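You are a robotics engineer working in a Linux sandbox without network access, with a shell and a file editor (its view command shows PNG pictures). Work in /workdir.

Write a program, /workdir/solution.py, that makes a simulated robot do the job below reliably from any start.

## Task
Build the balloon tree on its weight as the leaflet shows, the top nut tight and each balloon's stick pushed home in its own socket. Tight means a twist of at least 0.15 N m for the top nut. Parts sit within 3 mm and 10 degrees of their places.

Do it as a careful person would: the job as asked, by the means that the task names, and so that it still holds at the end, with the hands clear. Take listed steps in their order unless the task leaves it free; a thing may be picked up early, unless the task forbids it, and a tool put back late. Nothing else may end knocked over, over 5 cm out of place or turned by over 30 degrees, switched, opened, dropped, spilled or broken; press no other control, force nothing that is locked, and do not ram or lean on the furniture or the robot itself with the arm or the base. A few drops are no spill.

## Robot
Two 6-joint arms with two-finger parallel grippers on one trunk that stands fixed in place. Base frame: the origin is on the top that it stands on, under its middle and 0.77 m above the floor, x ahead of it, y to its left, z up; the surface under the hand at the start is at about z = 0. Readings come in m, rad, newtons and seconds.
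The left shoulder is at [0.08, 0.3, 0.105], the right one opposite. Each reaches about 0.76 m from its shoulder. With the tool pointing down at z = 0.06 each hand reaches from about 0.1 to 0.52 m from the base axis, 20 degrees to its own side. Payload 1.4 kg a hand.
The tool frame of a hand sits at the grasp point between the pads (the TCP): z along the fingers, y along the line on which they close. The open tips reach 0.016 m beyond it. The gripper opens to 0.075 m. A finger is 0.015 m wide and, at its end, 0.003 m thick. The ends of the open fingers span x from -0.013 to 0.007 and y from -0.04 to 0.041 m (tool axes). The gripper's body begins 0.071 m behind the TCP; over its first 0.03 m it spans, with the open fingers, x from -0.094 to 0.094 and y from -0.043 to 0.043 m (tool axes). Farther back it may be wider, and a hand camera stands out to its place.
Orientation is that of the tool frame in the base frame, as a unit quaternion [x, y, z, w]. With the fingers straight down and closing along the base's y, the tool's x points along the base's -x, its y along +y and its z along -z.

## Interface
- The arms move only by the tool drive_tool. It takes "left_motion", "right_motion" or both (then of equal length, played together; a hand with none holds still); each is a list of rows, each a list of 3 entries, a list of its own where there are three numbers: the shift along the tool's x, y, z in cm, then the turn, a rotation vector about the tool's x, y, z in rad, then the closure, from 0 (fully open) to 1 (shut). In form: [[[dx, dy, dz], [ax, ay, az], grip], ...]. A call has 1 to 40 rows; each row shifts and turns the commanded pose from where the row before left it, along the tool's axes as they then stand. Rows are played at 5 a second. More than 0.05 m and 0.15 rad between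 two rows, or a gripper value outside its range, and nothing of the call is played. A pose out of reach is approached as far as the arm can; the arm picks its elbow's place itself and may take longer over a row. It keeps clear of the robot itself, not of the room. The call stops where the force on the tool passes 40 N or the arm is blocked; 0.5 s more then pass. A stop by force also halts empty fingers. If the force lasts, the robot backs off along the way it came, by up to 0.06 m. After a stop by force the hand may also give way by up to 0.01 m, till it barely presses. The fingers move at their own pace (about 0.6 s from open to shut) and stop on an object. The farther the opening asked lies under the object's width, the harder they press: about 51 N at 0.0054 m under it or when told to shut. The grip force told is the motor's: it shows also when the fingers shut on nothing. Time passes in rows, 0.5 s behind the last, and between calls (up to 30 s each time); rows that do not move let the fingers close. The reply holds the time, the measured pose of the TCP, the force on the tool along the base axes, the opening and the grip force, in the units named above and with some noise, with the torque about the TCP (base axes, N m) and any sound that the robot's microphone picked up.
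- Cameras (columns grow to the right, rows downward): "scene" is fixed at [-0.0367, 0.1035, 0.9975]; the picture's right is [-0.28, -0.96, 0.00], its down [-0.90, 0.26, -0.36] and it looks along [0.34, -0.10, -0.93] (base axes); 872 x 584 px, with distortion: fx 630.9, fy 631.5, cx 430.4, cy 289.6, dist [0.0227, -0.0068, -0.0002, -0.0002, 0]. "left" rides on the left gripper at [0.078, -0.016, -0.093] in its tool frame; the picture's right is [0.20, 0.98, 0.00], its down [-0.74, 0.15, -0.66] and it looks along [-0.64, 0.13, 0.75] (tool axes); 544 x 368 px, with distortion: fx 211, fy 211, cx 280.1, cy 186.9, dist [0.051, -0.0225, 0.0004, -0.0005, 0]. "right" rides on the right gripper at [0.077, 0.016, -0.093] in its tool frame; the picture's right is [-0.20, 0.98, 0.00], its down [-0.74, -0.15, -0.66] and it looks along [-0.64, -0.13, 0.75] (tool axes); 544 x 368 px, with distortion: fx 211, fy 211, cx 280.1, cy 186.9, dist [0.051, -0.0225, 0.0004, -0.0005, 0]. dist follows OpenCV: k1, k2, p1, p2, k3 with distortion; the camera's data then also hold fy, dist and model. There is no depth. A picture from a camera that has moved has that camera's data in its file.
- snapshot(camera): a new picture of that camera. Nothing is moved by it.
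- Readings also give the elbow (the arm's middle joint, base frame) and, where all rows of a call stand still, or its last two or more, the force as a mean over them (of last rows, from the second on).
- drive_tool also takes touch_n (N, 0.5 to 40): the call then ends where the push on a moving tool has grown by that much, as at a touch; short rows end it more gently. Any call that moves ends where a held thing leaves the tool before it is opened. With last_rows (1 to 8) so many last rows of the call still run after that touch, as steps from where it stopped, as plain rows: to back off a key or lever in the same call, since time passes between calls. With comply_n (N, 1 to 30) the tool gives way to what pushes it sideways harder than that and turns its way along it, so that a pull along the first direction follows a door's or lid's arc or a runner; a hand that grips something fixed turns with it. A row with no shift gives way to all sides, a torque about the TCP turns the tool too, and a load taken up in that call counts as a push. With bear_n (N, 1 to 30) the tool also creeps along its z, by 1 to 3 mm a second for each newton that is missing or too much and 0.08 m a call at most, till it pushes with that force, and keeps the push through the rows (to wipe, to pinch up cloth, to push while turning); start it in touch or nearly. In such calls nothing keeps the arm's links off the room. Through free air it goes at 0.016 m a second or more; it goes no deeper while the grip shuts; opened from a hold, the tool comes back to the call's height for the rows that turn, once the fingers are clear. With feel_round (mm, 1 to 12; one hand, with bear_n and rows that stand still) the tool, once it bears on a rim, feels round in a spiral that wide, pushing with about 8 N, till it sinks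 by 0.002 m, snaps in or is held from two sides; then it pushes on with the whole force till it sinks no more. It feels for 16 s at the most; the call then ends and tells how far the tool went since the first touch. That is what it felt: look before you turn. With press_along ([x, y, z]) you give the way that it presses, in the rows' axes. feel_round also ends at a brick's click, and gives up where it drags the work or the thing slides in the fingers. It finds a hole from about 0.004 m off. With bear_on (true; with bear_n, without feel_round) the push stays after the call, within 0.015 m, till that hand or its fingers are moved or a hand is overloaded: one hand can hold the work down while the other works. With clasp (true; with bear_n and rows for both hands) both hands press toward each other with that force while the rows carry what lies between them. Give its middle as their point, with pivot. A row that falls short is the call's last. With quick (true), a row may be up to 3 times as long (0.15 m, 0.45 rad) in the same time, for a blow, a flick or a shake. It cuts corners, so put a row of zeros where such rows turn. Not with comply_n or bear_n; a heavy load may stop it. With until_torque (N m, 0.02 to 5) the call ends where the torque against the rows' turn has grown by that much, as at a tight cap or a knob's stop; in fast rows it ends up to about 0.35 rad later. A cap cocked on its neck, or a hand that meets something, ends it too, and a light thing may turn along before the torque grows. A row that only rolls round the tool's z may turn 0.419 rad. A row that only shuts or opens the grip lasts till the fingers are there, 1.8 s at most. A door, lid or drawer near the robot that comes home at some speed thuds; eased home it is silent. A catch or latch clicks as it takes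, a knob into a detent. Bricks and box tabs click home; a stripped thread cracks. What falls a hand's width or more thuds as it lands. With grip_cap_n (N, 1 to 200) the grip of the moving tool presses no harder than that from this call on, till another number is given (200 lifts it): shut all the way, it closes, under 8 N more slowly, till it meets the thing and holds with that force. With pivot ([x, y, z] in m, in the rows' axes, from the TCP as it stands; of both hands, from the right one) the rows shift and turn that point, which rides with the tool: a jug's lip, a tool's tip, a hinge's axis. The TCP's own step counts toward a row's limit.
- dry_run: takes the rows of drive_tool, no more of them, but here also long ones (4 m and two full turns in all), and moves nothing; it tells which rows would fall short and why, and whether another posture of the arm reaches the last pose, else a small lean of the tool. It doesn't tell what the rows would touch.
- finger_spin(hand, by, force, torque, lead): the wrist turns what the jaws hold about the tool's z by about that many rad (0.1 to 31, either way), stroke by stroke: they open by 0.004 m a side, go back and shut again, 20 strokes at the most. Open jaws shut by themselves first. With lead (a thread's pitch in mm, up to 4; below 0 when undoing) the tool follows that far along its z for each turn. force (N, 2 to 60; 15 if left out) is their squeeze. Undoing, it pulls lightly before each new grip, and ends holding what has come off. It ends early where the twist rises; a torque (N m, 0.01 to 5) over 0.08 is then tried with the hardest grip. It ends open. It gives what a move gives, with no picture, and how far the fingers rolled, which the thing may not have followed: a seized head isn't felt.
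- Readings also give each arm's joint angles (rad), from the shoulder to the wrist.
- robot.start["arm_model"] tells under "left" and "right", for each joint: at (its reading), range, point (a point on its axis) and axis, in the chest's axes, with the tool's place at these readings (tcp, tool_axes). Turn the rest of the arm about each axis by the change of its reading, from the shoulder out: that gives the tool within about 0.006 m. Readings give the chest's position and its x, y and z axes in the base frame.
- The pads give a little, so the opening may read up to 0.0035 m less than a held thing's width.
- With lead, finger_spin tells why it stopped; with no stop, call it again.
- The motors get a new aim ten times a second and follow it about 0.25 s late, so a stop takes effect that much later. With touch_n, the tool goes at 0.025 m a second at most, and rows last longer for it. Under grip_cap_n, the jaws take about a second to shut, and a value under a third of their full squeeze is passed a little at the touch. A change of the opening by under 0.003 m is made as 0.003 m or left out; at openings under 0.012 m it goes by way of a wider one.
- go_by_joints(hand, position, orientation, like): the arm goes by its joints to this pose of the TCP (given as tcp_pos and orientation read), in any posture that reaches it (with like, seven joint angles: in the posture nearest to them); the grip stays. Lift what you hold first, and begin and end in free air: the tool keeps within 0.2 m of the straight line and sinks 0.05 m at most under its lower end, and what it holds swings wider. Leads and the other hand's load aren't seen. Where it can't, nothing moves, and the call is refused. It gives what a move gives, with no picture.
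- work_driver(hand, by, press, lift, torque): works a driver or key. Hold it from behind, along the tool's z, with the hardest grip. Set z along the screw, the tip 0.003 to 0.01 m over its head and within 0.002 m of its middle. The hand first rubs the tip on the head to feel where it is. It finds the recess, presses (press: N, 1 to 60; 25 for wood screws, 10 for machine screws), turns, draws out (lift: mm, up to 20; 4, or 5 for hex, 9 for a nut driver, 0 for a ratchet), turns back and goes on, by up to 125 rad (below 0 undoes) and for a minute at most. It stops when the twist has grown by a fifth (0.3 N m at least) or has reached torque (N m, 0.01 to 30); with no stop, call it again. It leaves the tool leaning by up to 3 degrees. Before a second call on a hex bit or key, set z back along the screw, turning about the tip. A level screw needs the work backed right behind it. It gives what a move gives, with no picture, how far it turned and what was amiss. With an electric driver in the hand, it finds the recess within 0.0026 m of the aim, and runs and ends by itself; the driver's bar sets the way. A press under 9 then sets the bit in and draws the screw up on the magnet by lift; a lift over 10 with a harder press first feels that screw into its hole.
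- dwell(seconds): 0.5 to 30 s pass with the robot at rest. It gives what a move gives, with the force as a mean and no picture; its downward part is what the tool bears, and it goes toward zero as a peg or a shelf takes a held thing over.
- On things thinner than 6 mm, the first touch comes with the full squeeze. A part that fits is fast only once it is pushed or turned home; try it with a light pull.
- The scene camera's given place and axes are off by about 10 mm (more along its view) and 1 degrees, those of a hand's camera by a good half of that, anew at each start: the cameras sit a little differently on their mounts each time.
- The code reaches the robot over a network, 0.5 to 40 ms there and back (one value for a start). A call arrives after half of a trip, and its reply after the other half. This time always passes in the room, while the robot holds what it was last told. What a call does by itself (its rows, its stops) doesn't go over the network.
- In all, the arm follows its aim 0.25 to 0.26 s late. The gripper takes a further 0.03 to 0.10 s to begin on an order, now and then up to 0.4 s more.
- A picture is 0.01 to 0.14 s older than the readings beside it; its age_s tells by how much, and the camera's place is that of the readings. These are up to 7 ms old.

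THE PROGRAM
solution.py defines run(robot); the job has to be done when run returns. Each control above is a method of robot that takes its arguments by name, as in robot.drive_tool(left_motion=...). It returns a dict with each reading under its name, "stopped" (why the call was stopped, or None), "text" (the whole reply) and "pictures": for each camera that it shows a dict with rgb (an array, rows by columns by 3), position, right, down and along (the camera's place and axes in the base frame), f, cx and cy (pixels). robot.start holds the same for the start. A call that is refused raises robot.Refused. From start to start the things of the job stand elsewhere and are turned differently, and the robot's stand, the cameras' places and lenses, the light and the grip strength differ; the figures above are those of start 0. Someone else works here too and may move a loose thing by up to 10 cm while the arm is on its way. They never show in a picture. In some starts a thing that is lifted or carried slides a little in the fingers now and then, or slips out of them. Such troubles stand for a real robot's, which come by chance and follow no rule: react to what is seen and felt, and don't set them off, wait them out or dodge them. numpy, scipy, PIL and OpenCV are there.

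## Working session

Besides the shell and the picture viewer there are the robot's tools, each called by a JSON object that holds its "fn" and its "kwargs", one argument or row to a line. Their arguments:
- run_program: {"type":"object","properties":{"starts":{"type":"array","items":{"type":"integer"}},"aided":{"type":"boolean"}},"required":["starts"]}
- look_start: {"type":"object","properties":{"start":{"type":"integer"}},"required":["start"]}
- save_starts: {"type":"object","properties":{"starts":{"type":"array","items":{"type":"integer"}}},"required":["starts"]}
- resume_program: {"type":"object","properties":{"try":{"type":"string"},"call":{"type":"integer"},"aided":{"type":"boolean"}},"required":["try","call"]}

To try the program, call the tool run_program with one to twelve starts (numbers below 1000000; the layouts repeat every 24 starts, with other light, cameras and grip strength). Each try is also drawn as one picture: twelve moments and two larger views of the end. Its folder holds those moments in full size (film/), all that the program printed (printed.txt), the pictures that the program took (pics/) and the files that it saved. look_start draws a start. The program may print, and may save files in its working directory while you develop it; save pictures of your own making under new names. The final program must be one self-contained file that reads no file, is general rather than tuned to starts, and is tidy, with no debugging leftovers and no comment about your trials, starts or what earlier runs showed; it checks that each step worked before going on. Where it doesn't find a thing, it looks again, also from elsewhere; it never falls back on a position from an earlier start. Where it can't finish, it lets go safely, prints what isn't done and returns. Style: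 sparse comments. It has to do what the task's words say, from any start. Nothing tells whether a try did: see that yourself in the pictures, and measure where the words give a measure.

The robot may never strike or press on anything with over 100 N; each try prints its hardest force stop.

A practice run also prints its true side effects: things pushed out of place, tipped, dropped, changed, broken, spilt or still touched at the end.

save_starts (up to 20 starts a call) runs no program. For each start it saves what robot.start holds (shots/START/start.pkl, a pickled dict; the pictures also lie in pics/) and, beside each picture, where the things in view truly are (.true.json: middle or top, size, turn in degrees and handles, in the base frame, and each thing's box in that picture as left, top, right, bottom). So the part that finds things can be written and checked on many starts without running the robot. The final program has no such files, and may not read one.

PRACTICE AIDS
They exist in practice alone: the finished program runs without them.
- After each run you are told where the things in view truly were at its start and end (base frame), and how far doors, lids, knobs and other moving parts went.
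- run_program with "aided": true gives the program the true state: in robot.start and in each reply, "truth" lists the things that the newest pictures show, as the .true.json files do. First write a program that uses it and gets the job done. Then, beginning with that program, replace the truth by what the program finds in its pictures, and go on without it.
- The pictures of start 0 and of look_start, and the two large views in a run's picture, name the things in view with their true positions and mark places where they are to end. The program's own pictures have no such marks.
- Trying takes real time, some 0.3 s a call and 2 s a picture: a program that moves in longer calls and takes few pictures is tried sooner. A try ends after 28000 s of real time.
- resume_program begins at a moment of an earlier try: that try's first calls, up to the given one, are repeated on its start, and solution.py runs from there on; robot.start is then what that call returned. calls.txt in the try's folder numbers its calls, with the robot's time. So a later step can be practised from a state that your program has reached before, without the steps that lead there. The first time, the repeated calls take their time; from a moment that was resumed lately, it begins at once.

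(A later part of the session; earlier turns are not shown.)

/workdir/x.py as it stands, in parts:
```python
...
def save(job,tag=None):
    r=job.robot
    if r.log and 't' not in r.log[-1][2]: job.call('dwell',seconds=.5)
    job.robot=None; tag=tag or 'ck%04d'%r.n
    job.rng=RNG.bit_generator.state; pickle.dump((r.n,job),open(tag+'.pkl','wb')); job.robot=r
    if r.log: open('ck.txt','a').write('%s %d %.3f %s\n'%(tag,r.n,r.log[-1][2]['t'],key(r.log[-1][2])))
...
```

{"fn": "run_program", "kwargs": {
  "starts": [300,301,302,303,304,305,306,307,308,309,310,311]
}}

```text
start 300: the program ran to its end; ended at 1497 s after 950 calls; force stops 0; side effects: none; picture: runs/054_start300/film.png
truly, at the start (base frame, m): balloon weight middle [0.311, -0.032, 0.064], turned -1.0 degrees; pegged bow middle [0.233, -0.28, 0.025], turned -93.0 degrees; spacer sleeve middle [0.346, -0.281, 0.03], turned 26.0 degrees; four-socket hub middle [0.387, -0.205, 0.032], turned -93.0 degrees; spacer sleeve middle [0.427, -0.021, 0.012], turned -157.0 degrees; two-socket hub middle [0.301, -0.201, 0.031], turned -93.0 degrees; pink heart balloon middle [0.272, 0.313, 0.073], turned -90.0 degrees; pink heart balloon middle [0.344, 0.172, 0.073], turned -90.0 degrees; teal round balloon middle [0.152, 0.281, 0.012], turned -21.0 degrees; teal round balloon middle [0.416, 0.204, 0.076], turned -89.0 degrees; purple heart balloon middle [0.212, 0.112, 0.021], turned -75.0 degrees; purple heart balloon middle [0.345, 0.281, 0.073], turned -90.0 degrees; gold star balloon middle [0.417, 0.314, 0.07], turned -9.0 degrees; top nut middle [0.258, -0.213, 0.031], turned -67.0 degrees; hub board middle [0.311, -0.239, 0.009], turned -93.0 degrees; balloon block middle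 [0.311, 0.243, 0.011], turned -90.0 degrees
truly, at the end (base frame, m): balloon weight middle [0.318, -0.054, 0.064], turned 1.0 degrees; pegged bow middle [0.319, -0.102, 0.042], turned -66.0 degrees; four-socket hub middle [0.318, -0.054, 0.072], turned -91.0 degrees; spacer sleeve middle [0.318, -0.054, 0.087], turned -128.0 degrees; two-socket hub middle [0.318, -0.054, 0.111], turned 178.0 degrees; pink heart balloon middle [0.265, -0.105, 0.109], turned -23.0 degrees; pink heart balloon middle [0.37, -0.106, 0.109], turned -158.0 degrees; teal round balloon middle [0.373, 0.0, 0.111], turned 160.0 degrees; teal round balloon middle [0.264, 0.001, 0.111], turned -158.0 degrees; purple heart balloon middle [0.256, -0.052, 0.161], turned 19.0 degrees; purple heart balloon middle [0.38, -0.055, 0.162], turned 173.0 degrees; gold star balloon middle [0.318, -0.054, 0.198], turned 3.0 degrees; top nut middle [0.318, -0.054, 0.134], turned -151.0 degrees; hair roller middle [0.25, -0.754, 0.133], turned -180.0 degrees; hair roller middle [0.3, -0.754, 0.133], turned -180.0 degrees; hair roller middle [0.35, -0.754, 0.133], turned -180.0 degrees
Setback: the right arm was held up
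Setback: the purple has slid in the fingers
The balloon tree is built.

start 301: the program ran to its end; ended at 1523 s after 1011 calls; force stops 0; side effects: none; picture: runs/054_start301/film.png
truly, at the start (base frame, m): balloon weight middle [0.362, -0.001, 0.064], turned -37.0 degrees; pegged bow middle [0.23, -0.263, 0.025], turned -90.0 degrees; spacer sleeve middle [0.22, -0.322, 0.012], turned -40.0 degrees; four-socket hub middle [0.38, -0.181, 0.032], turned -90.0 degrees; spacer sleeve middle [0.475, -0.264, 0.012], turned 161.0 degrees; two-socket hub middle [0.262, -0.163, 0.031], turned 70.0 degrees; pink heart balloon middle [0.272, 0.317, 0.073], turned -90.0 degrees; pink heart balloon middle [0.344, 0.176, 0.073], turned -90.0 degrees; teal round balloon middle [0.154, 0.299, 0.012], turned 23.0 degrees; teal round balloon middle [0.416, 0.211, 0.076], turned -90.0 degrees; purple heart balloon middle [0.2, 0.175, 0.073], turned -90.0 degrees; purple heart balloon middle [0.348, 0.282, 0.073], turned -93.0 degrees; gold star balloon middle [0.412, 0.3, 0.034], turned 77.0 degrees; top nut middle [0.295, -0.33, 0.013], turned -77.0 degrees; balloon block middle [0.31, 0.246, 0.011], turned -90.0 degrees; hub board middle [0.305, -0.218, 0.009], turned -90.0 degrees
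truly, at the end (base frame, m): balloon weight middle [0.279, 0.017, 0.064], turned -16.0 degrees; pegged bow middle [0.266, -0.029, 0.042], turned 165.0 degrees; spacer sleeve middle [0.279, 0.017, 0.087], turned -42.0 degrees; four-socket hub middle [0.28, 0.017, 0.072], turned -108.0 degrees; two-socket hub middle [0.279, 0.017, 0.111], turned 161.0 degrees; pink heart balloon middle [0.314, -0.048, 0.109], turned -175.0 degrees; pink heart balloon middle [0.214, -0.017, 0.109], turned -39.0 degrees; teal round balloon middle [0.348, 0.053, 0.111], turned 141.0 degrees; teal round balloon middle [0.244, 0.085, 0.111], turned -175.0 degrees; purple heart balloon middle [0.221, 0.038, 0.162], turned -14.0 degrees; purple heart balloon middle [0.338, -0.002, 0.162], turned 158.0 degrees; gold star balloon middle [0.28, 0.017, 0.198], turned 166.0 degrees; top nut middle [0.279, 0.017, 0.134], turned -98.0 degrees; hair roller middle [0.25, -0.754, 0.133], turned -180.0 degrees; hair roller middle [0.3, -0.754, 0.133], turned -180.0 degrees; hair roller middle [0.35, -0.754, 0.133], turned -180.0 degrees
truly, parts that move: white drawer unit top drawer slides from 0 (shut) to 250 (open) mm: 0 at the start, 0 to 0 on the way, 0 at the end
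Setback: the weight is not where it was
Setback: the fingers did not shut on the teal
The balloon tree is built.

start 302: the program ran to its end; ended at 1572 s after 1048 calls; force stops 0; side effects: none; picture: runs/054_start302/film.png
truly, at the start (base frame, m): balloon weight middle [0.256, -0.021, 0.064], turned 106.0 degrees; pegged bow middle [0.255, -0.328, 0.02], turned 36.0 degrees; spacer sleeve middle [0.305, -0.263, 0.03], turned -90.0 degrees; four-socket hub middle [0.38, -0.181, 0.032], turned -90.0 degrees; spacer sleeve middle [0.391, -0.118, 0.012], turned -7.0 degrees; two-socket hub middle [0.294, -0.181, 0.031], turned -90.0 degrees; pink heart balloon middle [0.27, 0.317, 0.073], turned -91.0 degrees; pink heart balloon middle [0.342, 0.174, 0.073], turned -90.0 degrees; teal round balloon middle [0.182, 0.66, 0.014], turned 11.0 degrees; teal round balloon middle [0.425, -0.055, 0.012], turned -167.0 degrees; purple heart balloon middle [0.199, 0.175, 0.073], turned -90.0 degrees; purple heart balloon middle [0.342, 0.284, 0.073], turned -90.0 degrees; gold star balloon middle [0.418, 0.318, 0.07], turned -87.0 degrees; top nut middle [0.225, -0.181, 0.035], turned -90.0 degrees; balloon block middle [0.308, 0.246, 0.011], turned -90.0 degrees; hub board middle [0.305, -0.218, 0.009], turned -90.0 degrees
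truly, at the end (base frame, m): balloon weight middle [0.189, -0.017, 0.064], turned 147.0 degrees; pegged bow middle [0.215, 0.023, 0.042], turned -124.0 degrees; spacer sleeve middle [0.189, -0.017, 0.087], turned -85.0 degrees; four-socket hub middle [0.189, -0.017, 0.072], turned -34.0 degrees; spacer sleeve middle [0.189, -0.017, 0.046], turned -47.0 degrees; two-socket hub middle [0.189, -0.017, 0.111], turned -35.0 degrees; pink heart balloon middle [0.175, 0.055, 0.109], turned -12.0 degrees; pink heart balloon middle [0.262, -0.003, 0.109], turned -56.0 degrees; teal round balloon middle [0.204, -0.092, 0.111], turned -12.0 degrees; teal round balloon middle [0.114, -0.032, 0.111], turned -79.0 degrees; purple heart balloon middle [0.14, 0.02, 0.162], turned 149.0 degrees; purple heart balloon middle [0.24, -0.053, 0.161], turned 123.0 degrees; gold star balloon middle [0.189, -0.018, 0.198], turned -28.0 degrees; top nut middle [0.189, -0.017, 0.134], turned -100.0 degrees; hair roller middle [0.25, -0.754, 0.133], turned -180.0 degrees; hair roller middle [0.3, -0.754, 0.133], turned -180.0 degrees
truly, parts that move: white drawer unit top drawer slides from 0 (shut) to 250 (open) mm: 0 at the start, 0 to 0 on the way, 0 at the end; plum matte powder compact lid turns from 0 (shut) to 115 (open) degrees: -0 at the start, -0 to -0 on the way, -0 at the end
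The balloon tree is built.

start 303: the program ran to its end; ended at 1484 s after 1030 calls; force stops 0; side effects: none; picture: runs/054_start303/film.png
truly, at the start (base frame, m): balloon weight middle [0.317, -0.02, 0.064], turned -1.0 degrees; pegged bow middle [0.24, -0.28, 0.025], turned -93.0 degrees; spacer sleeve middle [0.346, -0.29, 0.03], turned -82.0 degrees; four-socket hub middle [0.393, -0.205, 0.032], turned -93.0 degrees; spacer sleeve middle [0.411, -0.051, 0.012], turned -173.0 degrees; two-socket hub middle [0.316, -0.221, 0.031], turned -126.0 degrees; pink heart balloon middle [0.272, 0.318, 0.073], turned -91.0 degrees; pink heart balloon middle [0.344, 0.176, 0.073], turned -90.0 degrees; teal round balloon middle [0.199, 0.283, 0.076], turned -90.0 degrees; teal round balloon middle [0.416, 0.21, 0.076], turned -87.0 degrees; purple heart balloon middle [0.13, 0.048, 0.02], turned -56.0 degrees; purple heart balloon middle [0.344, 0.284, 0.073], turned -90.0 degrees; gold star balloon middle [0.365, 0.316, 0.034], turned 53.0 degrees; top nut middle [0.327, -0.341, 0.013], turned -109.0 degrees; hub board middle [0.317, -0.239, 0.009], turned -93.0 degrees; balloon block middle [0.31, 0.246, 0.011], turned -90.0 degrees
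truly, at the end (base frame, m): balloon weight middle [0.288, -0.019, 0.064], turned 1.0 degrees; four-socket hub middle [0.288, -0.019, 0.072], turned -90.0 degrees; spacer sleeve middle [0.287, -0.02, 0.087], turned 147.0 degrees; two-socket hub middle [0.287, -0.02, 0.111], turned -180.0 degrees; pink heart balloon middle [0.34, -0.071, 0.109], turned -158.0 degrees; pink heart balloon middle [0.236, -0.072, 0.109], turned 158.0 degrees; teal round balloon middle [0.342, 0.035, 0.112], turned 164.0 degrees; teal round balloon middle [0.234, 0.035, 0.111], turned -158.0 degrees; purple heart balloon middle [0.225, -0.02, 0.161], turned 169.0 degrees; purple heart balloon middle [0.349, -0.018, 0.162], turned 174.0 degrees; gold star balloon middle [0.288, -0.02, 0.198], turned 4.0 degrees; top nut middle [0.288, -0.019, 0.134], turned -113.0 degrees; hair roller middle [0.25, -0.754, 0.133], turned -180.0 degrees; hair roller middle [0.3, -0.754, 0.133], turned -180.0 degrees; hair roller middle [0.35, -0.754, 0.133], turned -180.0 degrees; balloon block middle [0.309, 0.246, 0.011], turned -90.0 degrees
truly, parts that move: sand satin eyeshadow palette lid turns from 0 (shut) to 115 (open) degrees: -0 at the start, -0 to -0 on the way, -0 at the end
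Setback: the right arm was held up
Setback: the fingers did not shut on the purple
The balloon tree is built.

start 304: the program ran to its end; ended at 1332 s after 892 calls; force stops 0; side effects: none; picture: runs/054_start304/film.png
truly, at the start (base frame, m): balloon weight middle [0.32, -0.019, 0.064], turned -179.0 degrees; pegged bow middle [0.229, -0.301, 0.025], turned -88.0 degrees; spacer sleeve middle [0.275, -0.352, 0.012], turned 127.0 degrees; four-socket hub middle [0.375, -0.213, 0.032], turned -88.0 degrees; spacer sleeve middle [0.433, -0.323, 0.012], turned 11.0 degrees; two-socket hub middle [0.289, -0.216, 0.031], turned -88.0 degrees; pink heart balloon middle [0.269, 0.276, 0.073], turned -79.0 degrees; pink heart balloon middle [0.361, 0.146, 0.073], turned -79.0 degrees; teal round balloon middle [0.205, 0.226, 0.076], turned -89.0 degrees; teal round balloon middle [0.43, 0.193, 0.076], turned -76.0 degrees; purple heart balloon middle [0.131, 0.097, 0.011], turned -63.0 degrees; purple heart balloon middle [0.347, 0.254, 0.073], turned -83.0 degrees; gold star balloon middle [0.409, 0.297, 0.07], turned -69.0 degrees; top nut middle [0.22, -0.219, 0.035], turned -88.0 degrees; hub board middle [0.302, -0.253, 0.009], turned -88.0 degrees; balloon block middle [0.316, 0.21, 0.011], turned -80.0 degrees
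truly, at the end (base frame, m): balloon weight middle [0.267, -0.058, 0.064], turned -178.0 degrees; pegged bow middle [0.265, -0.01, 0.042], turned -25.0 degrees; spacer sleeve middle [0.267, -0.059, 0.046], turned 26.0 degrees; four-socket hub middle [0.267, -0.058, 0.072], turned -89.0 degrees; spacer sleeve middle [0.267, -0.058, 0.087], turned 113.0 degrees; two-socket hub middle [0.267, -0.058, 0.111], turned 180.0 degrees; pink heart balloon middle [0.214, -0.007, 0.11], turned -165.0 degrees; pink heart balloon middle [0.318, -0.004, 0.109], turned -20.0 degrees; teal round balloon middle [0.323, -0.11, 0.111], turned -156.0 degrees; teal round balloon middle [0.214, -0.113, 0.111], turned -21.0 degrees; purple heart balloon middle [0.328, -0.06, 0.162], turned 4.0 degrees; purple heart balloon middle [0.204, -0.058, 0.161], turned 21.0 degrees; gold star balloon middle [0.266, -0.057, 0.198], turned 4.0 degrees; top nut middle [0.267, -0.058, 0.134], turned -144.0 degrees; hair roller middle [0.25, -0.754, 0.133], turned -180.0 degrees; hair roller middle [0.3, -0.754, 0.133], turned -180.0 degrees
truly, parts that move: white drawer unit top drawer slides from 0 (shut) to 250 (open) mm: 0 at the start, 0 to 0 on the way, 0 at the end
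The balloon tree is built.

start 305: the program ran to its end; ended at 1544 s after 1057 calls; force stops 0; side effects: none; picture: runs/054_start305/film.png
truly, at the start (base frame, m): balloon weight middle [0.312, 0.009, 0.064], turned -91.0 degrees; pegged bow middle [0.333, -0.323, 0.017], turned -6.0 degrees; spacer sleeve middle [0.294, -0.174, 0.03], turned -9.0 degrees; four-socket hub middle [0.38, -0.181, 0.032], turned -90.0 degrees; spacer sleeve middle [0.44, -0.125, 0.012], turned -157.0 degrees; two-socket hub middle [0.211, -0.339, 0.014], turned 151.0 degrees; pink heart balloon middle [0.269, 0.31, 0.073], turned -90.0 degrees; pink heart balloon middle [0.342, 0.167, 0.073], turned -90.0 degrees; teal round balloon middle [0.198, 0.273, 0.076], turned -90.0 degrees; teal round balloon middle [0.492, -0.059, 0.014], turned 6.0 degrees; purple heart balloon middle [0.198, 0.166, 0.073], turned -90.0 degrees; purple heart balloon middle [0.341, 0.275, 0.073], turned -90.0 degrees; gold star balloon middle [0.414, 0.308, 0.07], turned -88.0 degrees; top nut middle [0.285, -0.224, 0.031], turned 86.0 degrees; balloon block middle [0.308, 0.237, 0.011], turned -90.0 degrees; hub board middle [0.305, -0.218, 0.009], turned -90.0 degrees
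truly, at the end (base frame, m): balloon weight middle [0.185, -0.04, 0.064], turned -2.0 degrees; pegged bow middle [0.184, -0.088, 0.042], turned -70.0 degrees; spacer sleeve middle [0.186, -0.04, 0.046], turned -87.0 degrees; four-socket hub middle [0.186, -0.04, 0.072], turned -93.0 degrees; spacer sleeve middle [0.186, -0.039, 0.087], turned -93.0 degrees; two-socket hub middle [0.185, -0.04, 0.111], turned -5.0 degrees; pink heart balloon middle [0.235, -0.094, 0.109], turned -161.0 degrees; pink heart balloon middle [0.131, -0.089, 0.109], turned -25.0 degrees; teal round balloon middle [0.242, 0.012, 0.111], turned -25.0 degrees; teal round balloon middle [0.134, 0.017, 0.111], turned 19.0 degrees; purple heart balloon middle [0.247, -0.044, 0.162], turned -6.0 degrees; purple heart balloon middle [0.124, -0.037, 0.162], turned -8.0 degrees; gold star balloon middle [0.187, -0.037, 0.198], turned 178.0 degrees; top nut middle [0.185, -0.04, 0.134], turned 147.0 degrees; hair roller middle [0.25, -0.754, 0.133], turned -180.0 degrees; hair roller middle [0.3, -0.754, 0.133], turned -180.0 degrees
truly, parts that move: white drawer unit top drawer slides from 0 (shut) to 250 (open) mm: 0 at the start, 0 to 0 on the way, 0 at the end
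The balloon tree is built.

start 306: the program ran to its end; ended at 1378 s after 924 calls; force stops 0; side effects: none; picture: runs/054_start306/film.png
truly, at the start (base frame, m): balloon weight middle [0.3, 0.014, 0.064], turned 169.0 degrees; pegged bow middle [0.23, -0.263, 0.025], turned -90.0 degrees; spacer sleeve middle [0.331, -0.326, 0.012], turned -163.0 degrees; four-socket hub middle [0.38, -0.181, 0.032], turned -90.0 degrees; spacer sleeve middle [0.429, -0.061, 0.012], turned 125.0 degrees; two-socket hub middle [0.292, -0.14, 0.031], turned -7.0 degrees; pink heart balloon middle [0.269, 0.316, 0.073], turned -90.0 degrees; pink heart balloon middle [0.342, 0.175, 0.073], turned -90.0 degrees; teal round balloon middle [0.197, 0.282, 0.076], turned -90.0 degrees; teal round balloon middle [0.517, -0.041, 0.012], turned 31.0 degrees; purple heart balloon middle [0.169, 0.139, 0.021], turned -22.0 degrees; purple heart balloon middle [0.341, 0.283, 0.073], turned -90.0 degrees; gold star balloon middle [0.418, 0.319, 0.07], turned -88.0 degrees; top nut middle [0.29, -0.212, 0.031], turned 90.0 degrees; hub board middle [0.305, -0.218, 0.009], turned -90.0 degrees; balloon block middle [0.308, 0.246, 0.011], turned -90.0 degrees
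truly, at the end (base frame, m): balloon weight middle [0.281, -0.017, 0.064], turned -168.0 degrees; pegged bow middle [0.27, 0.03, 0.042], turned 153.0 degrees; spacer sleeve middle [0.28, -0.017, 0.087], turned -131.0 degrees; four-socket hub middle [0.281, -0.017, 0.072], turned -79.0 degrees; spacer sleeve middle [0.281, -0.017, 0.046], turned 147.0 degrees; two-socket hub middle [0.281, -0.017, 0.111], turned 9.0 degrees; pink heart balloon middle [0.219, 0.025, 0.109], turned 33.0 degrees; pink heart balloon middle [0.322, 0.045, 0.109], turned -11.0 degrees; teal round balloon middle [0.344, -0.06, 0.111], turned -147.0 degrees; teal round balloon middle [0.238, -0.08, 0.111], turned 169.0 degrees; purple heart balloon middle [0.342, -0.007, 0.161], turned 31.0 degrees; purple heart balloon middle [0.219, -0.027, 0.161], turned 31.0 degrees; gold star balloon middle [0.279, -0.02, 0.198], turned -168.0 degrees; top nut middle [0.281, -0.017, 0.134], turned -113.0 degrees; hair roller middle [0.25, -0.754, 0.133], turned -180.0 degrees; hair roller middle [0.3, -0.754, 0.133], turned -180.0 degrees
The balloon tree is built.

start 307: the program ran to its end; ended at 1709 s after 1121 calls; force stops 0; side effects: none; picture: runs/054_start307/film.png
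truly, at the start (base frame, m): balloon weight middle [0.245, -0.05, 0.064], turned -78.0 degrees; pegged bow middle [0.224, -0.373, 0.02], turned 64.0 degrees; spacer sleeve middle [0.287, -0.352, 0.03], turned -160.0 degrees; four-socket hub middle [0.38, -0.231, 0.032], turned -90.0 degrees; spacer sleeve middle [0.408, -0.12, 0.012], turned 153.0 degrees; two-socket hub middle [0.294, -0.231, 0.031], turned -90.0 degrees; pink heart balloon middle [0.271, 0.266, 0.073], turned -90.0 degrees; pink heart balloon middle [0.344, 0.125, 0.073], turned -90.0 degrees; teal round balloon middle [0.2, 0.233, 0.076], turned -90.0 degrees; teal round balloon middle [0.386, -0.118, 0.013], turned 29.0 degrees; purple heart balloon middle [0.199, 0.125, 0.073], turned -90.0 degrees; purple heart balloon middle [0.344, 0.233, 0.073], turned -90.0 degrees; gold star balloon middle [0.362, 0.272, 0.034], turned 73.0 degrees; top nut middle [0.229, -0.284, 0.031], turned 86.0 degrees; hub board middle [0.305, -0.268, 0.009], turned -90.0 degrees; balloon block middle [0.31, 0.196, 0.011], turned -90.0 degrees
truly, at the end (base frame, m): balloon weight middle [0.226, -0.043, 0.064], turned -32.0 degrees; pegged bow middle [0.201, -0.084, 0.042], turned -85.0 degrees; spacer sleeve middle [0.226, -0.043, 0.046], turned -26.0 degrees; four-socket hub middle [0.226, -0.043, 0.072], turned -34.0 degrees; spacer sleeve middle [0.226, -0.043, 0.087], turned -170.0 degrees; two-socket hub middle [0.226, -0.043, 0.111], turned 144.0 degrees; pink heart balloon middle [0.241, -0.115, 0.109], turned 169.0 degrees; pink heart balloon middle [0.154, -0.057, 0.109], turned -56.0 degrees; teal round balloon middle [0.211, 0.032, 0.111], turned -11.0 degrees; teal round balloon middle [0.301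, -0.028, 0.112], turned 133.0 degrees; purple heart balloon middle [0.176, -0.007, 0.161], turned -57.0 degrees; purple heart balloon middle [0.276, -0.08, 0.162], turned 150.0 degrees; gold star balloon middle [0.229, -0.041, 0.198], turned -33.0 degrees; top nut middle [0.226, -0.043, 0.134], turned -153.0 degrees; hub board middle [0.305, -0.268, 0.009], turned -90.0 degrees; hair roller middle [0.25, -0.804, 0.133], turned -180.0 degrees
truly, parts that move: sand satin eyeshadow palette lid turns from 0 (shut) to 115 (open) degrees: -0 at the start, -0 to -0 on the way, -0 at the end; white drawer unit top drawer slides from 0 (shut) to 250 (open) mm: 0 at the start, 0 to 0 on the way, 0 at the end; plum matte powder compact lid turns from 0 (shut) to 115 (open) degrees: -0 at the start, -0 to -0 on the way, -0 at the end
Setback: the upper sleeve cannot be found
Setback: the hub2 is not in the fingers as it was
Setback: the weight is not where it was
Setback: the weight is not where it was
Setback: the purple has slid in the fingers
Setback: the purple is not where it was
The balloon tree is built.

start 308: the program ran to its end; ended at 1501 s after 1032 calls; force stops 0; side effects: none; picture: runs/054_start308/film.png
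truly, at the start (base frame, m): balloon weight middle [0.258, -0.003, 0.064], turned -36.0 degrees; pegged bow middle [0.242, -0.321, 0.02], turned -134.0 degrees; spacer sleeve middle [0.361, -0.221, 0.03], turned 77.0 degrees; four-socket hub middle [0.388, -0.164, 0.032], turned -89.0 degrees; spacer sleeve middle [0.443, -0.306, 0.012], turned -136.0 degrees; pink heart balloon middle [0.266, 0.314, 0.073], turned -87.0 degrees; pink heart balloon middle [0.335, 0.171, 0.073], turned -91.0 degrees; teal round balloon middle [0.192, 0.282, 0.076], turned -91.0 degrees; teal round balloon middle [0.292, 0.068, 0.04], turned 121.0 degrees; purple heart balloon middle [0.19, 0.174, 0.073], turned -91.0 degrees; purple heart balloon middle [0.341, 0.277, 0.073], turned -120.0 degrees; gold star balloon middle [0.412, 0.312, 0.07], turned -91.0 degrees; balloon block middle [0.302, 0.243, 0.011], turned -91.0 degrees; hub board middle [0.313, -0.202, 0.009], turned -89.0 degrees; balloon tree leaflet middle [0.651, -0.04, 0.133], turned -103.0 degrees
truly, at the end (base frame, m): balloon weight middle [0.223, -0.017, 0.064], turned -15.0 degrees; pegged bow middle [0.211, -0.064, 0.042], turned -103.0 degrees; spacer sleeve middle [0.222, -0.017, 0.046], turned 66.0 degrees; four-socket hub middle [0.223, -0.017, 0.072], turned -106.0 degrees; spacer sleeve middle [0.223, -0.018, 0.087], turned -142.0 degrees; two-socket hub middle [0.223, -0.017, 0.111], turned -18.0 degrees; pink heart balloon middle [0.158, -0.053, 0.109], turned -38.0 degrees; pink heart balloon middle [0.259, -0.081, 0.109], turned -174.0 degrees; teal round balloon middle [0.186, 0.05, 0.111], turned -174.0 degrees; teal round balloon middle [0.289, 0.02, 0.111], turned -37.0 degrees; purple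 heart balloon middle [0.281, -0.036, 0.162], turned -16.0 degrees; purple heart balloon middle [0.163, 0.002, 0.161], turned -176.0 degrees; gold star balloon middle [0.223, -0.02, 0.198], turned -13.0 degrees; top nut middle [0.223, -0.017, 0.134], turned -92.0 degrees; hair roller middle [0.25, -0.754, 0.133], turned -180.0 degrees; hair roller middle [0.3, -0.754, 0.133], turned -180.0 degrees
The balloon tree is built.

start 309: the program ran to its end; ended at 1538 s after 1000 calls; force stops 0; side effects: none; picture: runs/054_start309/film.png
truly, at the start (base frame, m): balloon weight middle [0.306, 0.058, 0.064], turned -51.0 degrees; pegged bow middle [0.23, -0.213, 0.025], turned -90.0 degrees; spacer sleeve middle [0.282, -0.089, 0.03], turned -60.0 degrees; four-socket hub middle [0.38, -0.131, 0.032], turned -90.0 degrees; spacer sleeve middle [0.45, -0.157, 0.012], turned -151.0 degrees; two-socket hub middle [0.356, -0.242, 0.03], turned 74.0 degrees; pink heart balloon middle [0.272, 0.357, 0.073], turned -85.0 degrees; pink heart balloon middle [0.342, 0.215, 0.073], turned -75.0 degrees; teal round balloon middle [0.196, 0.319, 0.076], turned -89.0 degrees; teal round balloon middle [0.414, 0.249, 0.076], turned -89.0 degrees; purple heart balloon middle [0.198, 0.213, 0.073], turned -89.0 degrees; purple heart balloon middle [0.343, 0.32, 0.073], turned -66.0 degrees; gold star balloon middle [0.414, 0.357, 0.07], turned -89.0 degrees; top nut middle [0.257, -0.301, 0.013], turned -63.0 degrees; balloon block middle [0.307, 0.284, 0.011], turned -89.0 degrees; hub board middle [0.305, -0.168, 0.009], turned -90.0 degrees
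truly, at the end (base frame, m): balloon weight middle [0.306, 0.058, 0.064], turned -51.0 degrees; pegged bow middle [0.268, 0.028, 0.042], turned -51.0 degrees; spacer sleeve middle [0.306, 0.059, 0.046], turned -13.0 degrees; four-socket hub middle [0.306, 0.058, 0.072], turned -53.0 degrees; spacer sleeve middle [0.305, 0.058, 0.087], turned 146.0 degrees; two-socket hub middle [0.305, 0.058, 0.111], turned 125.0 degrees; pink heart balloon middle [0.296, -0.015, 0.109], turned 148.0 degrees; pink heart balloon middle [0.233, 0.068, 0.109], turned -75.0 degrees; teal round balloon middle [0.382, 0.048, 0.111], turned -75.0 degrees; teal round balloon middle [0.316, 0.134, 0.111], turned -30.0 degrees; purple heart balloon middle [0.269, 0.109, 0.161], turned -33.0 degrees; purple heart balloon middle [0.342, 0.008, 0.162], turned 120.0 degrees; gold star balloon middle [0.304, 0.06, 0.198], turned -50.0 degrees; top nut middle [0.306, 0.058, 0.134], turned -32.0 degrees; hair roller middle [0.25, -0.704, 0.133], turned -180.0 degrees; hair roller middle [0.3, -0.704, 0.133], turned -180.0 degrees
The balloon tree is built.

start 310: the program ran to its end; ended at 1574 s after 1069 calls; force stops 0; side effects: none; picture: runs/054_start310/film.png
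truly, at the start (base frame, m): balloon weight middle [0.254, -0.032, 0.064], turned 83.0 degrees; pegged bow middle [0.357, -0.317, 0.016], turned 117.0 degrees; spacer sleeve middle [0.305, -0.266, 0.03], turned -86.0 degrees; four-socket hub middle [0.375, -0.179, 0.032], turned -86.0 degrees; spacer sleeve middle [0.396, -0.055, 0.012], turned 157.0 degrees; two-socket hub middle [0.227, -0.286, 0.031], turned -2.0 degrees; pink heart balloon middle [0.278, 0.305, 0.073], turned -103.0 degrees; pink heart balloon middle [0.337, 0.156, 0.073], turned -94.0 degrees; teal round balloon middle [0.202, 0.276, 0.076], turned -94.0 degrees; teal round balloon middle [0.412, 0.186, 0.076], turned -94.0 degrees; purple heart balloon middle [0.149, 0.077, 0.012], turned -3.0 degrees; purple heart balloon middle [0.346, 0.267, 0.073], turned -8.0 degrees; gold star balloon middle [0.422, 0.295, 0.07], turned -94.0 degrees; top nut middle [0.247, -0.173, 0.031], turned -161.0 degrees; hub board middle [0.302, -0.221, 0.009], turned -86.0 degrees; balloon block middle [0.309, 0.231, 0.011], turned -94.0 degrees
truly, at the end (base frame, m): balloon weight middle [0.283, -0.036, 0.064], turned 17.0 degrees; pegged bow middle [0.297, -0.082, 0.042], turned -158.0 degrees; four-socket hub middle [0.284, -0.036, 0.072], turned -75.0 degrees; two-socket hub middle [0.283, -0.036, 0.111], turned -168.0 degrees; pink heart balloon middle [0.347, -0.074, 0.109], turned -143.0 degrees; pink heart balloon middle [0.246, -0.1, 0.109], turned -8.0 degrees; teal round balloon middle [0.218, 0.002, 0.112], turned -148.0 degrees; teal round balloon middle [0.322, 0.03, 0.111], turned -7.0 degrees; purple heart balloon middle [0.344, -0.022, 0.162], turned 10.0 degrees; purple heart balloon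 middle [0.223, -0.05, 0.162], turned 17.0 degrees; gold star balloon middle [0.284, -0.04, 0.198], turned -162.0 degrees; top nut middle [0.283, -0.036, 0.134], turned 26.0 degrees; hair roller middle [0.25, -0.754, 0.133], turned -180.0 degrees; hair roller middle [0.3, -0.754, 0.133], turned -180.0 degrees; hair roller middle [0.35, -0.754, 0.133], turned -180.0 degrees; balloon block middle [0.317, 0.229, 0.011], turned -95.0 degrees
truly, parts that move: white drawer unit top drawer slides from 0 (shut) to 250 (open) mm: 0 at the start, 0 to 0 on the way, 0 at the end; sand satin eyeshadow palette lid turns from 0 (shut) to 115 (open) degrees: -0 at the start, -0 to -0 on the way, -0 at the end
The balloon tree is built.

start 311: the program ran to its end; ended at 1551 s after 1021 calls; force stops 0; side effects: none; picture: runs/054_start311/film.png
truly, at the start (base frame, m): balloon weight middle [0.258, -0.026, 0.064], turned 9.0 degrees; pegged bow middle [0.316, -0.401, 0.018], turned -53.0 degrees; spacer sleeve middle [0.299, -0.287, 0.03], turned -138.0 degrees; four-socket hub middle [0.38, -0.231, 0.032], turned -90.0 degrees; spacer sleeve middle [0.414, -0.289, 0.03], turned 45.0 degrees; two-socket hub middle [0.275, -0.198, 0.03], turned 90.0 degrees; pink heart balloon middle [0.271, 0.267, 0.073], turned -90.0 degrees; pink heart balloon middle [0.343, 0.124, 0.073], turned -90.0 degrees; teal round balloon middle [0.165, 0.172, 0.034], turned 81.0 degrees; teal round balloon middle [0.417, 0.16, 0.076], turned -90.0 degrees; purple heart balloon middle [0.2, 0.123, 0.073], turned -92.0 degrees; purple heart balloon middle [0.343, 0.233, 0.073], turned -90.0 degrees; gold star balloon middle [0.42, 0.267, 0.07], turned -90.0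 degrees; top nut middle [0.228, -0.383, 0.013], turned -130.0 degrees; hub board middle [0.305, -0.268, 0.009], turned -90.0 degrees; balloon block middle [0.31, 0.196, 0.011], turned -90.0 degrees
truly, at the end (base frame, m): balloon weight middle [0.258, -0.037, 0.064], turned -13.0 degrees; pegged bow middle [0.247, -0.083, 0.042], turned -103.0 degrees; spacer sleeve middle [0.258, -0.037, 0.087], turned -111.0 degrees; four-socket hub middle [0.258, -0.037, 0.072], turned -105.0 degrees; spacer sleeve middle [0.258, -0.037, 0.046], turned -46.0 degrees; two-socket hub middle [0.258, -0.037, 0.111], turned -18.0 degrees; pink heart balloon middle [0.295, -0.101, 0.109], turned -173.0 degrees; pink heart balloon middle [0.194, -0.073, 0.11], turned -33.0 degrees; teal round balloon middle [0.22, 0.03, 0.111], turned -173.0 degrees; teal round balloon middle [0.324, 0.001, 0.111], turned -37.0 degrees; purple heart balloon middle [0.317, -0.055, 0.162], turned 162.0 degrees; purple heart balloon middle [0.199, -0.017, 0.161], turned -177.0 degrees; gold star balloon middle [0.259, -0.034, 0.198], turned -6.0 degrees; top nut middle [0.258, -0.037, 0.134], turned -44.0 degrees; hub board middle [0.305, -0.268, 0.009], turned -90.0 degrees; hair roller middle [0.25, -0.804, 0.133], turned -180.0 degrees
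The balloon tree is built.
```

```bash
cd /workdir && cmp solution.py final_v2.py && echo same && wc -l solution.py && ls runs | tail -14 && ls runs/054_start303 runs/054_start310
```

```text
same
3131 solution.py
053_start237
053_start239
054_start300
054_start301
054_start302
054_start303
054_start304
054_start305
054_start306
054_start307
054_start308
054_start309
054_start310
054_start311
runs/054_start303:
calls.txt
film
film.png
pics
printed.txt
solution.py

runs/054_start310:
calls.txt
film
film.png
pics
printed.txt
solution.py
```

View /workdir/runs/054_start303/film.png

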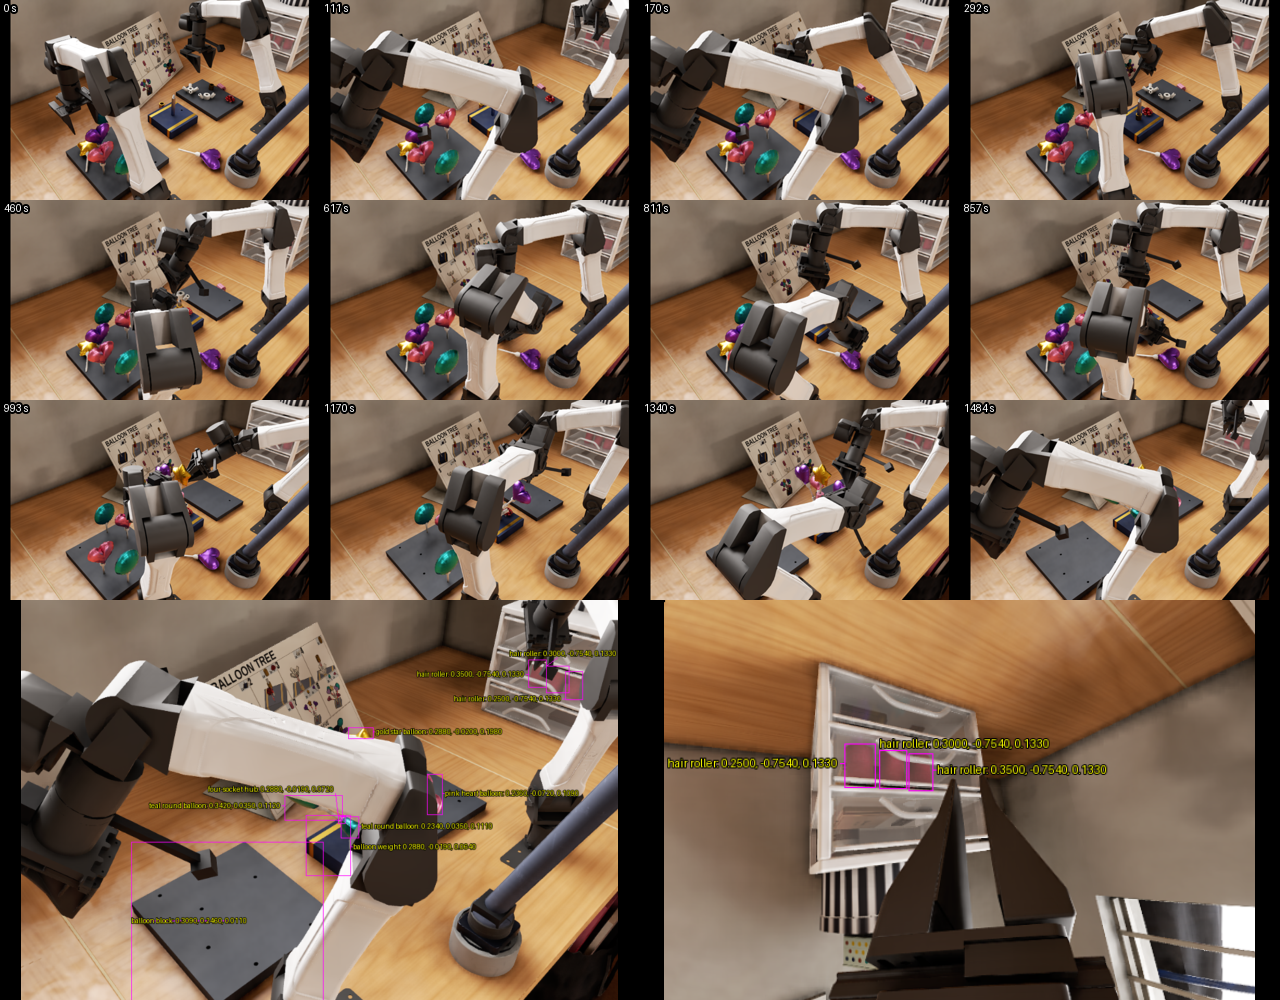

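View /workdir/runs/054_start310/film.png

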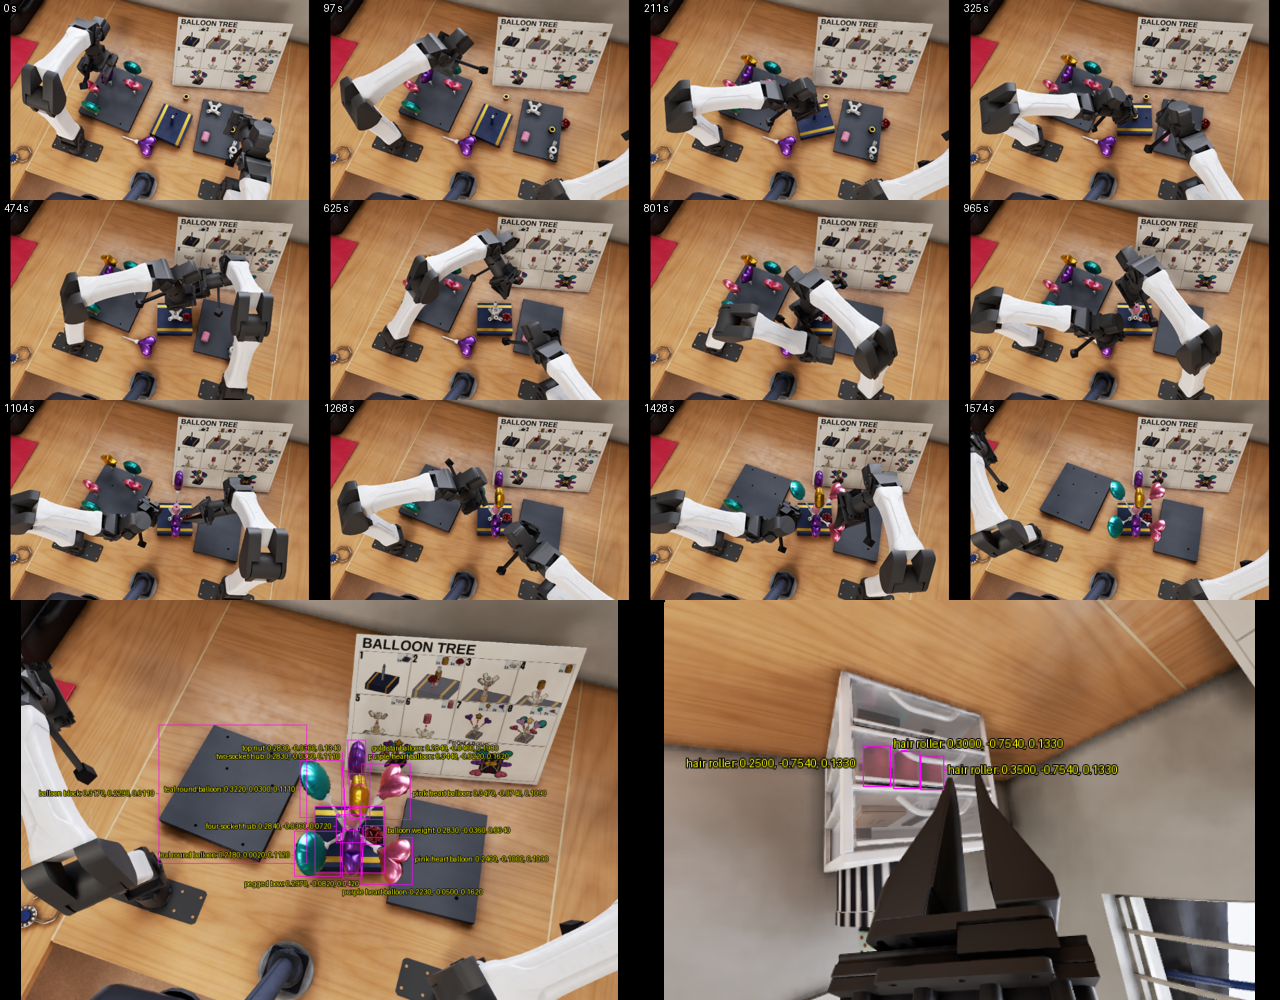

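```bash
cd /workdir && tail -25 runs/054_start303/printed.txt; ls runs/054_start303/pics | grep png | tail -14; ls runs/054_start303/pics | grep scene | grep png | tail -5; awk 'length>140{print FILENAME": "FNR": "length}' solution.py; grep -n "open(\|import \|sys.path\|truth" solution.py
```

```text
Setback: the right arm was held up
Setback: the fingers did not shut on the purple
The balloon tree is built.
953_left.png
954_right.png
959_left.png
960_right.png
967_left.png
968_right.png
973_left.png
974_right.png
975_scene.png
979_left.png
981_left.png
992_left.png
995_left.png
999_left.png
696_scene.png
780_scene.png
839_scene.png
889_scene.png
975_scene.png
solution.py: 1280: 142
6:from functools import partial
7:from itertools import islice, product
9:import cv2
10:import numpy as np
11:from scipy import ndimage
12:from scipy.spatial import ConvexHull
13:from scipy.spatial.transform import Rotation
```

```bash
cd /workdir && python - <<'E'
from PIL import Image
import glob
d='runs/054_start303/pics/'
fs=sorted(glob.glob(d+'*.png'),key=lambda f:int(f.split('/')[-1].split('_')[0]))
print([f.split('/')[-1] for f in fs[-14:]])
sc=[f for f in fs if 'scene' in f][-1]
hs=[f for f in fs if 'scene' not in f][-6:]
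W=Image.new('RGB',(1632,1320))
W.paste(Image.open(sc).convert('RGB'),(0,0))
for i,f in enumerate(hs):
    W.paste(Image.open(f).convert('RGB'),((i%3)*544,584+(i//3)*368))
print(sc,hs)
W.save('/tmp/chk303.png')
E
```

```text
['1034_right.png', '1038_right.png', '1040_right.png', '1041_left.png', '1048_left.png', '1049_right.png', '1057_left.png', '1058_right.png', '1063_left.png', '1064_right.png', '1065_scene.png', '1069_left.png', '1072_right.png', '1074_scene.png']
runs/054_start303/pics/1074_scene.png ['runs/054_start303/pics/1057_left.png', 'runs/054_start303/pics/1058_right.png', 'runs/054_start303/pics/1063_left.png', 'runs/054_start303/pics/1064_right.png', 'runs/054_start303/pics/1069_left.png', 'runs/054_start303/pics/1072_right.png']
```

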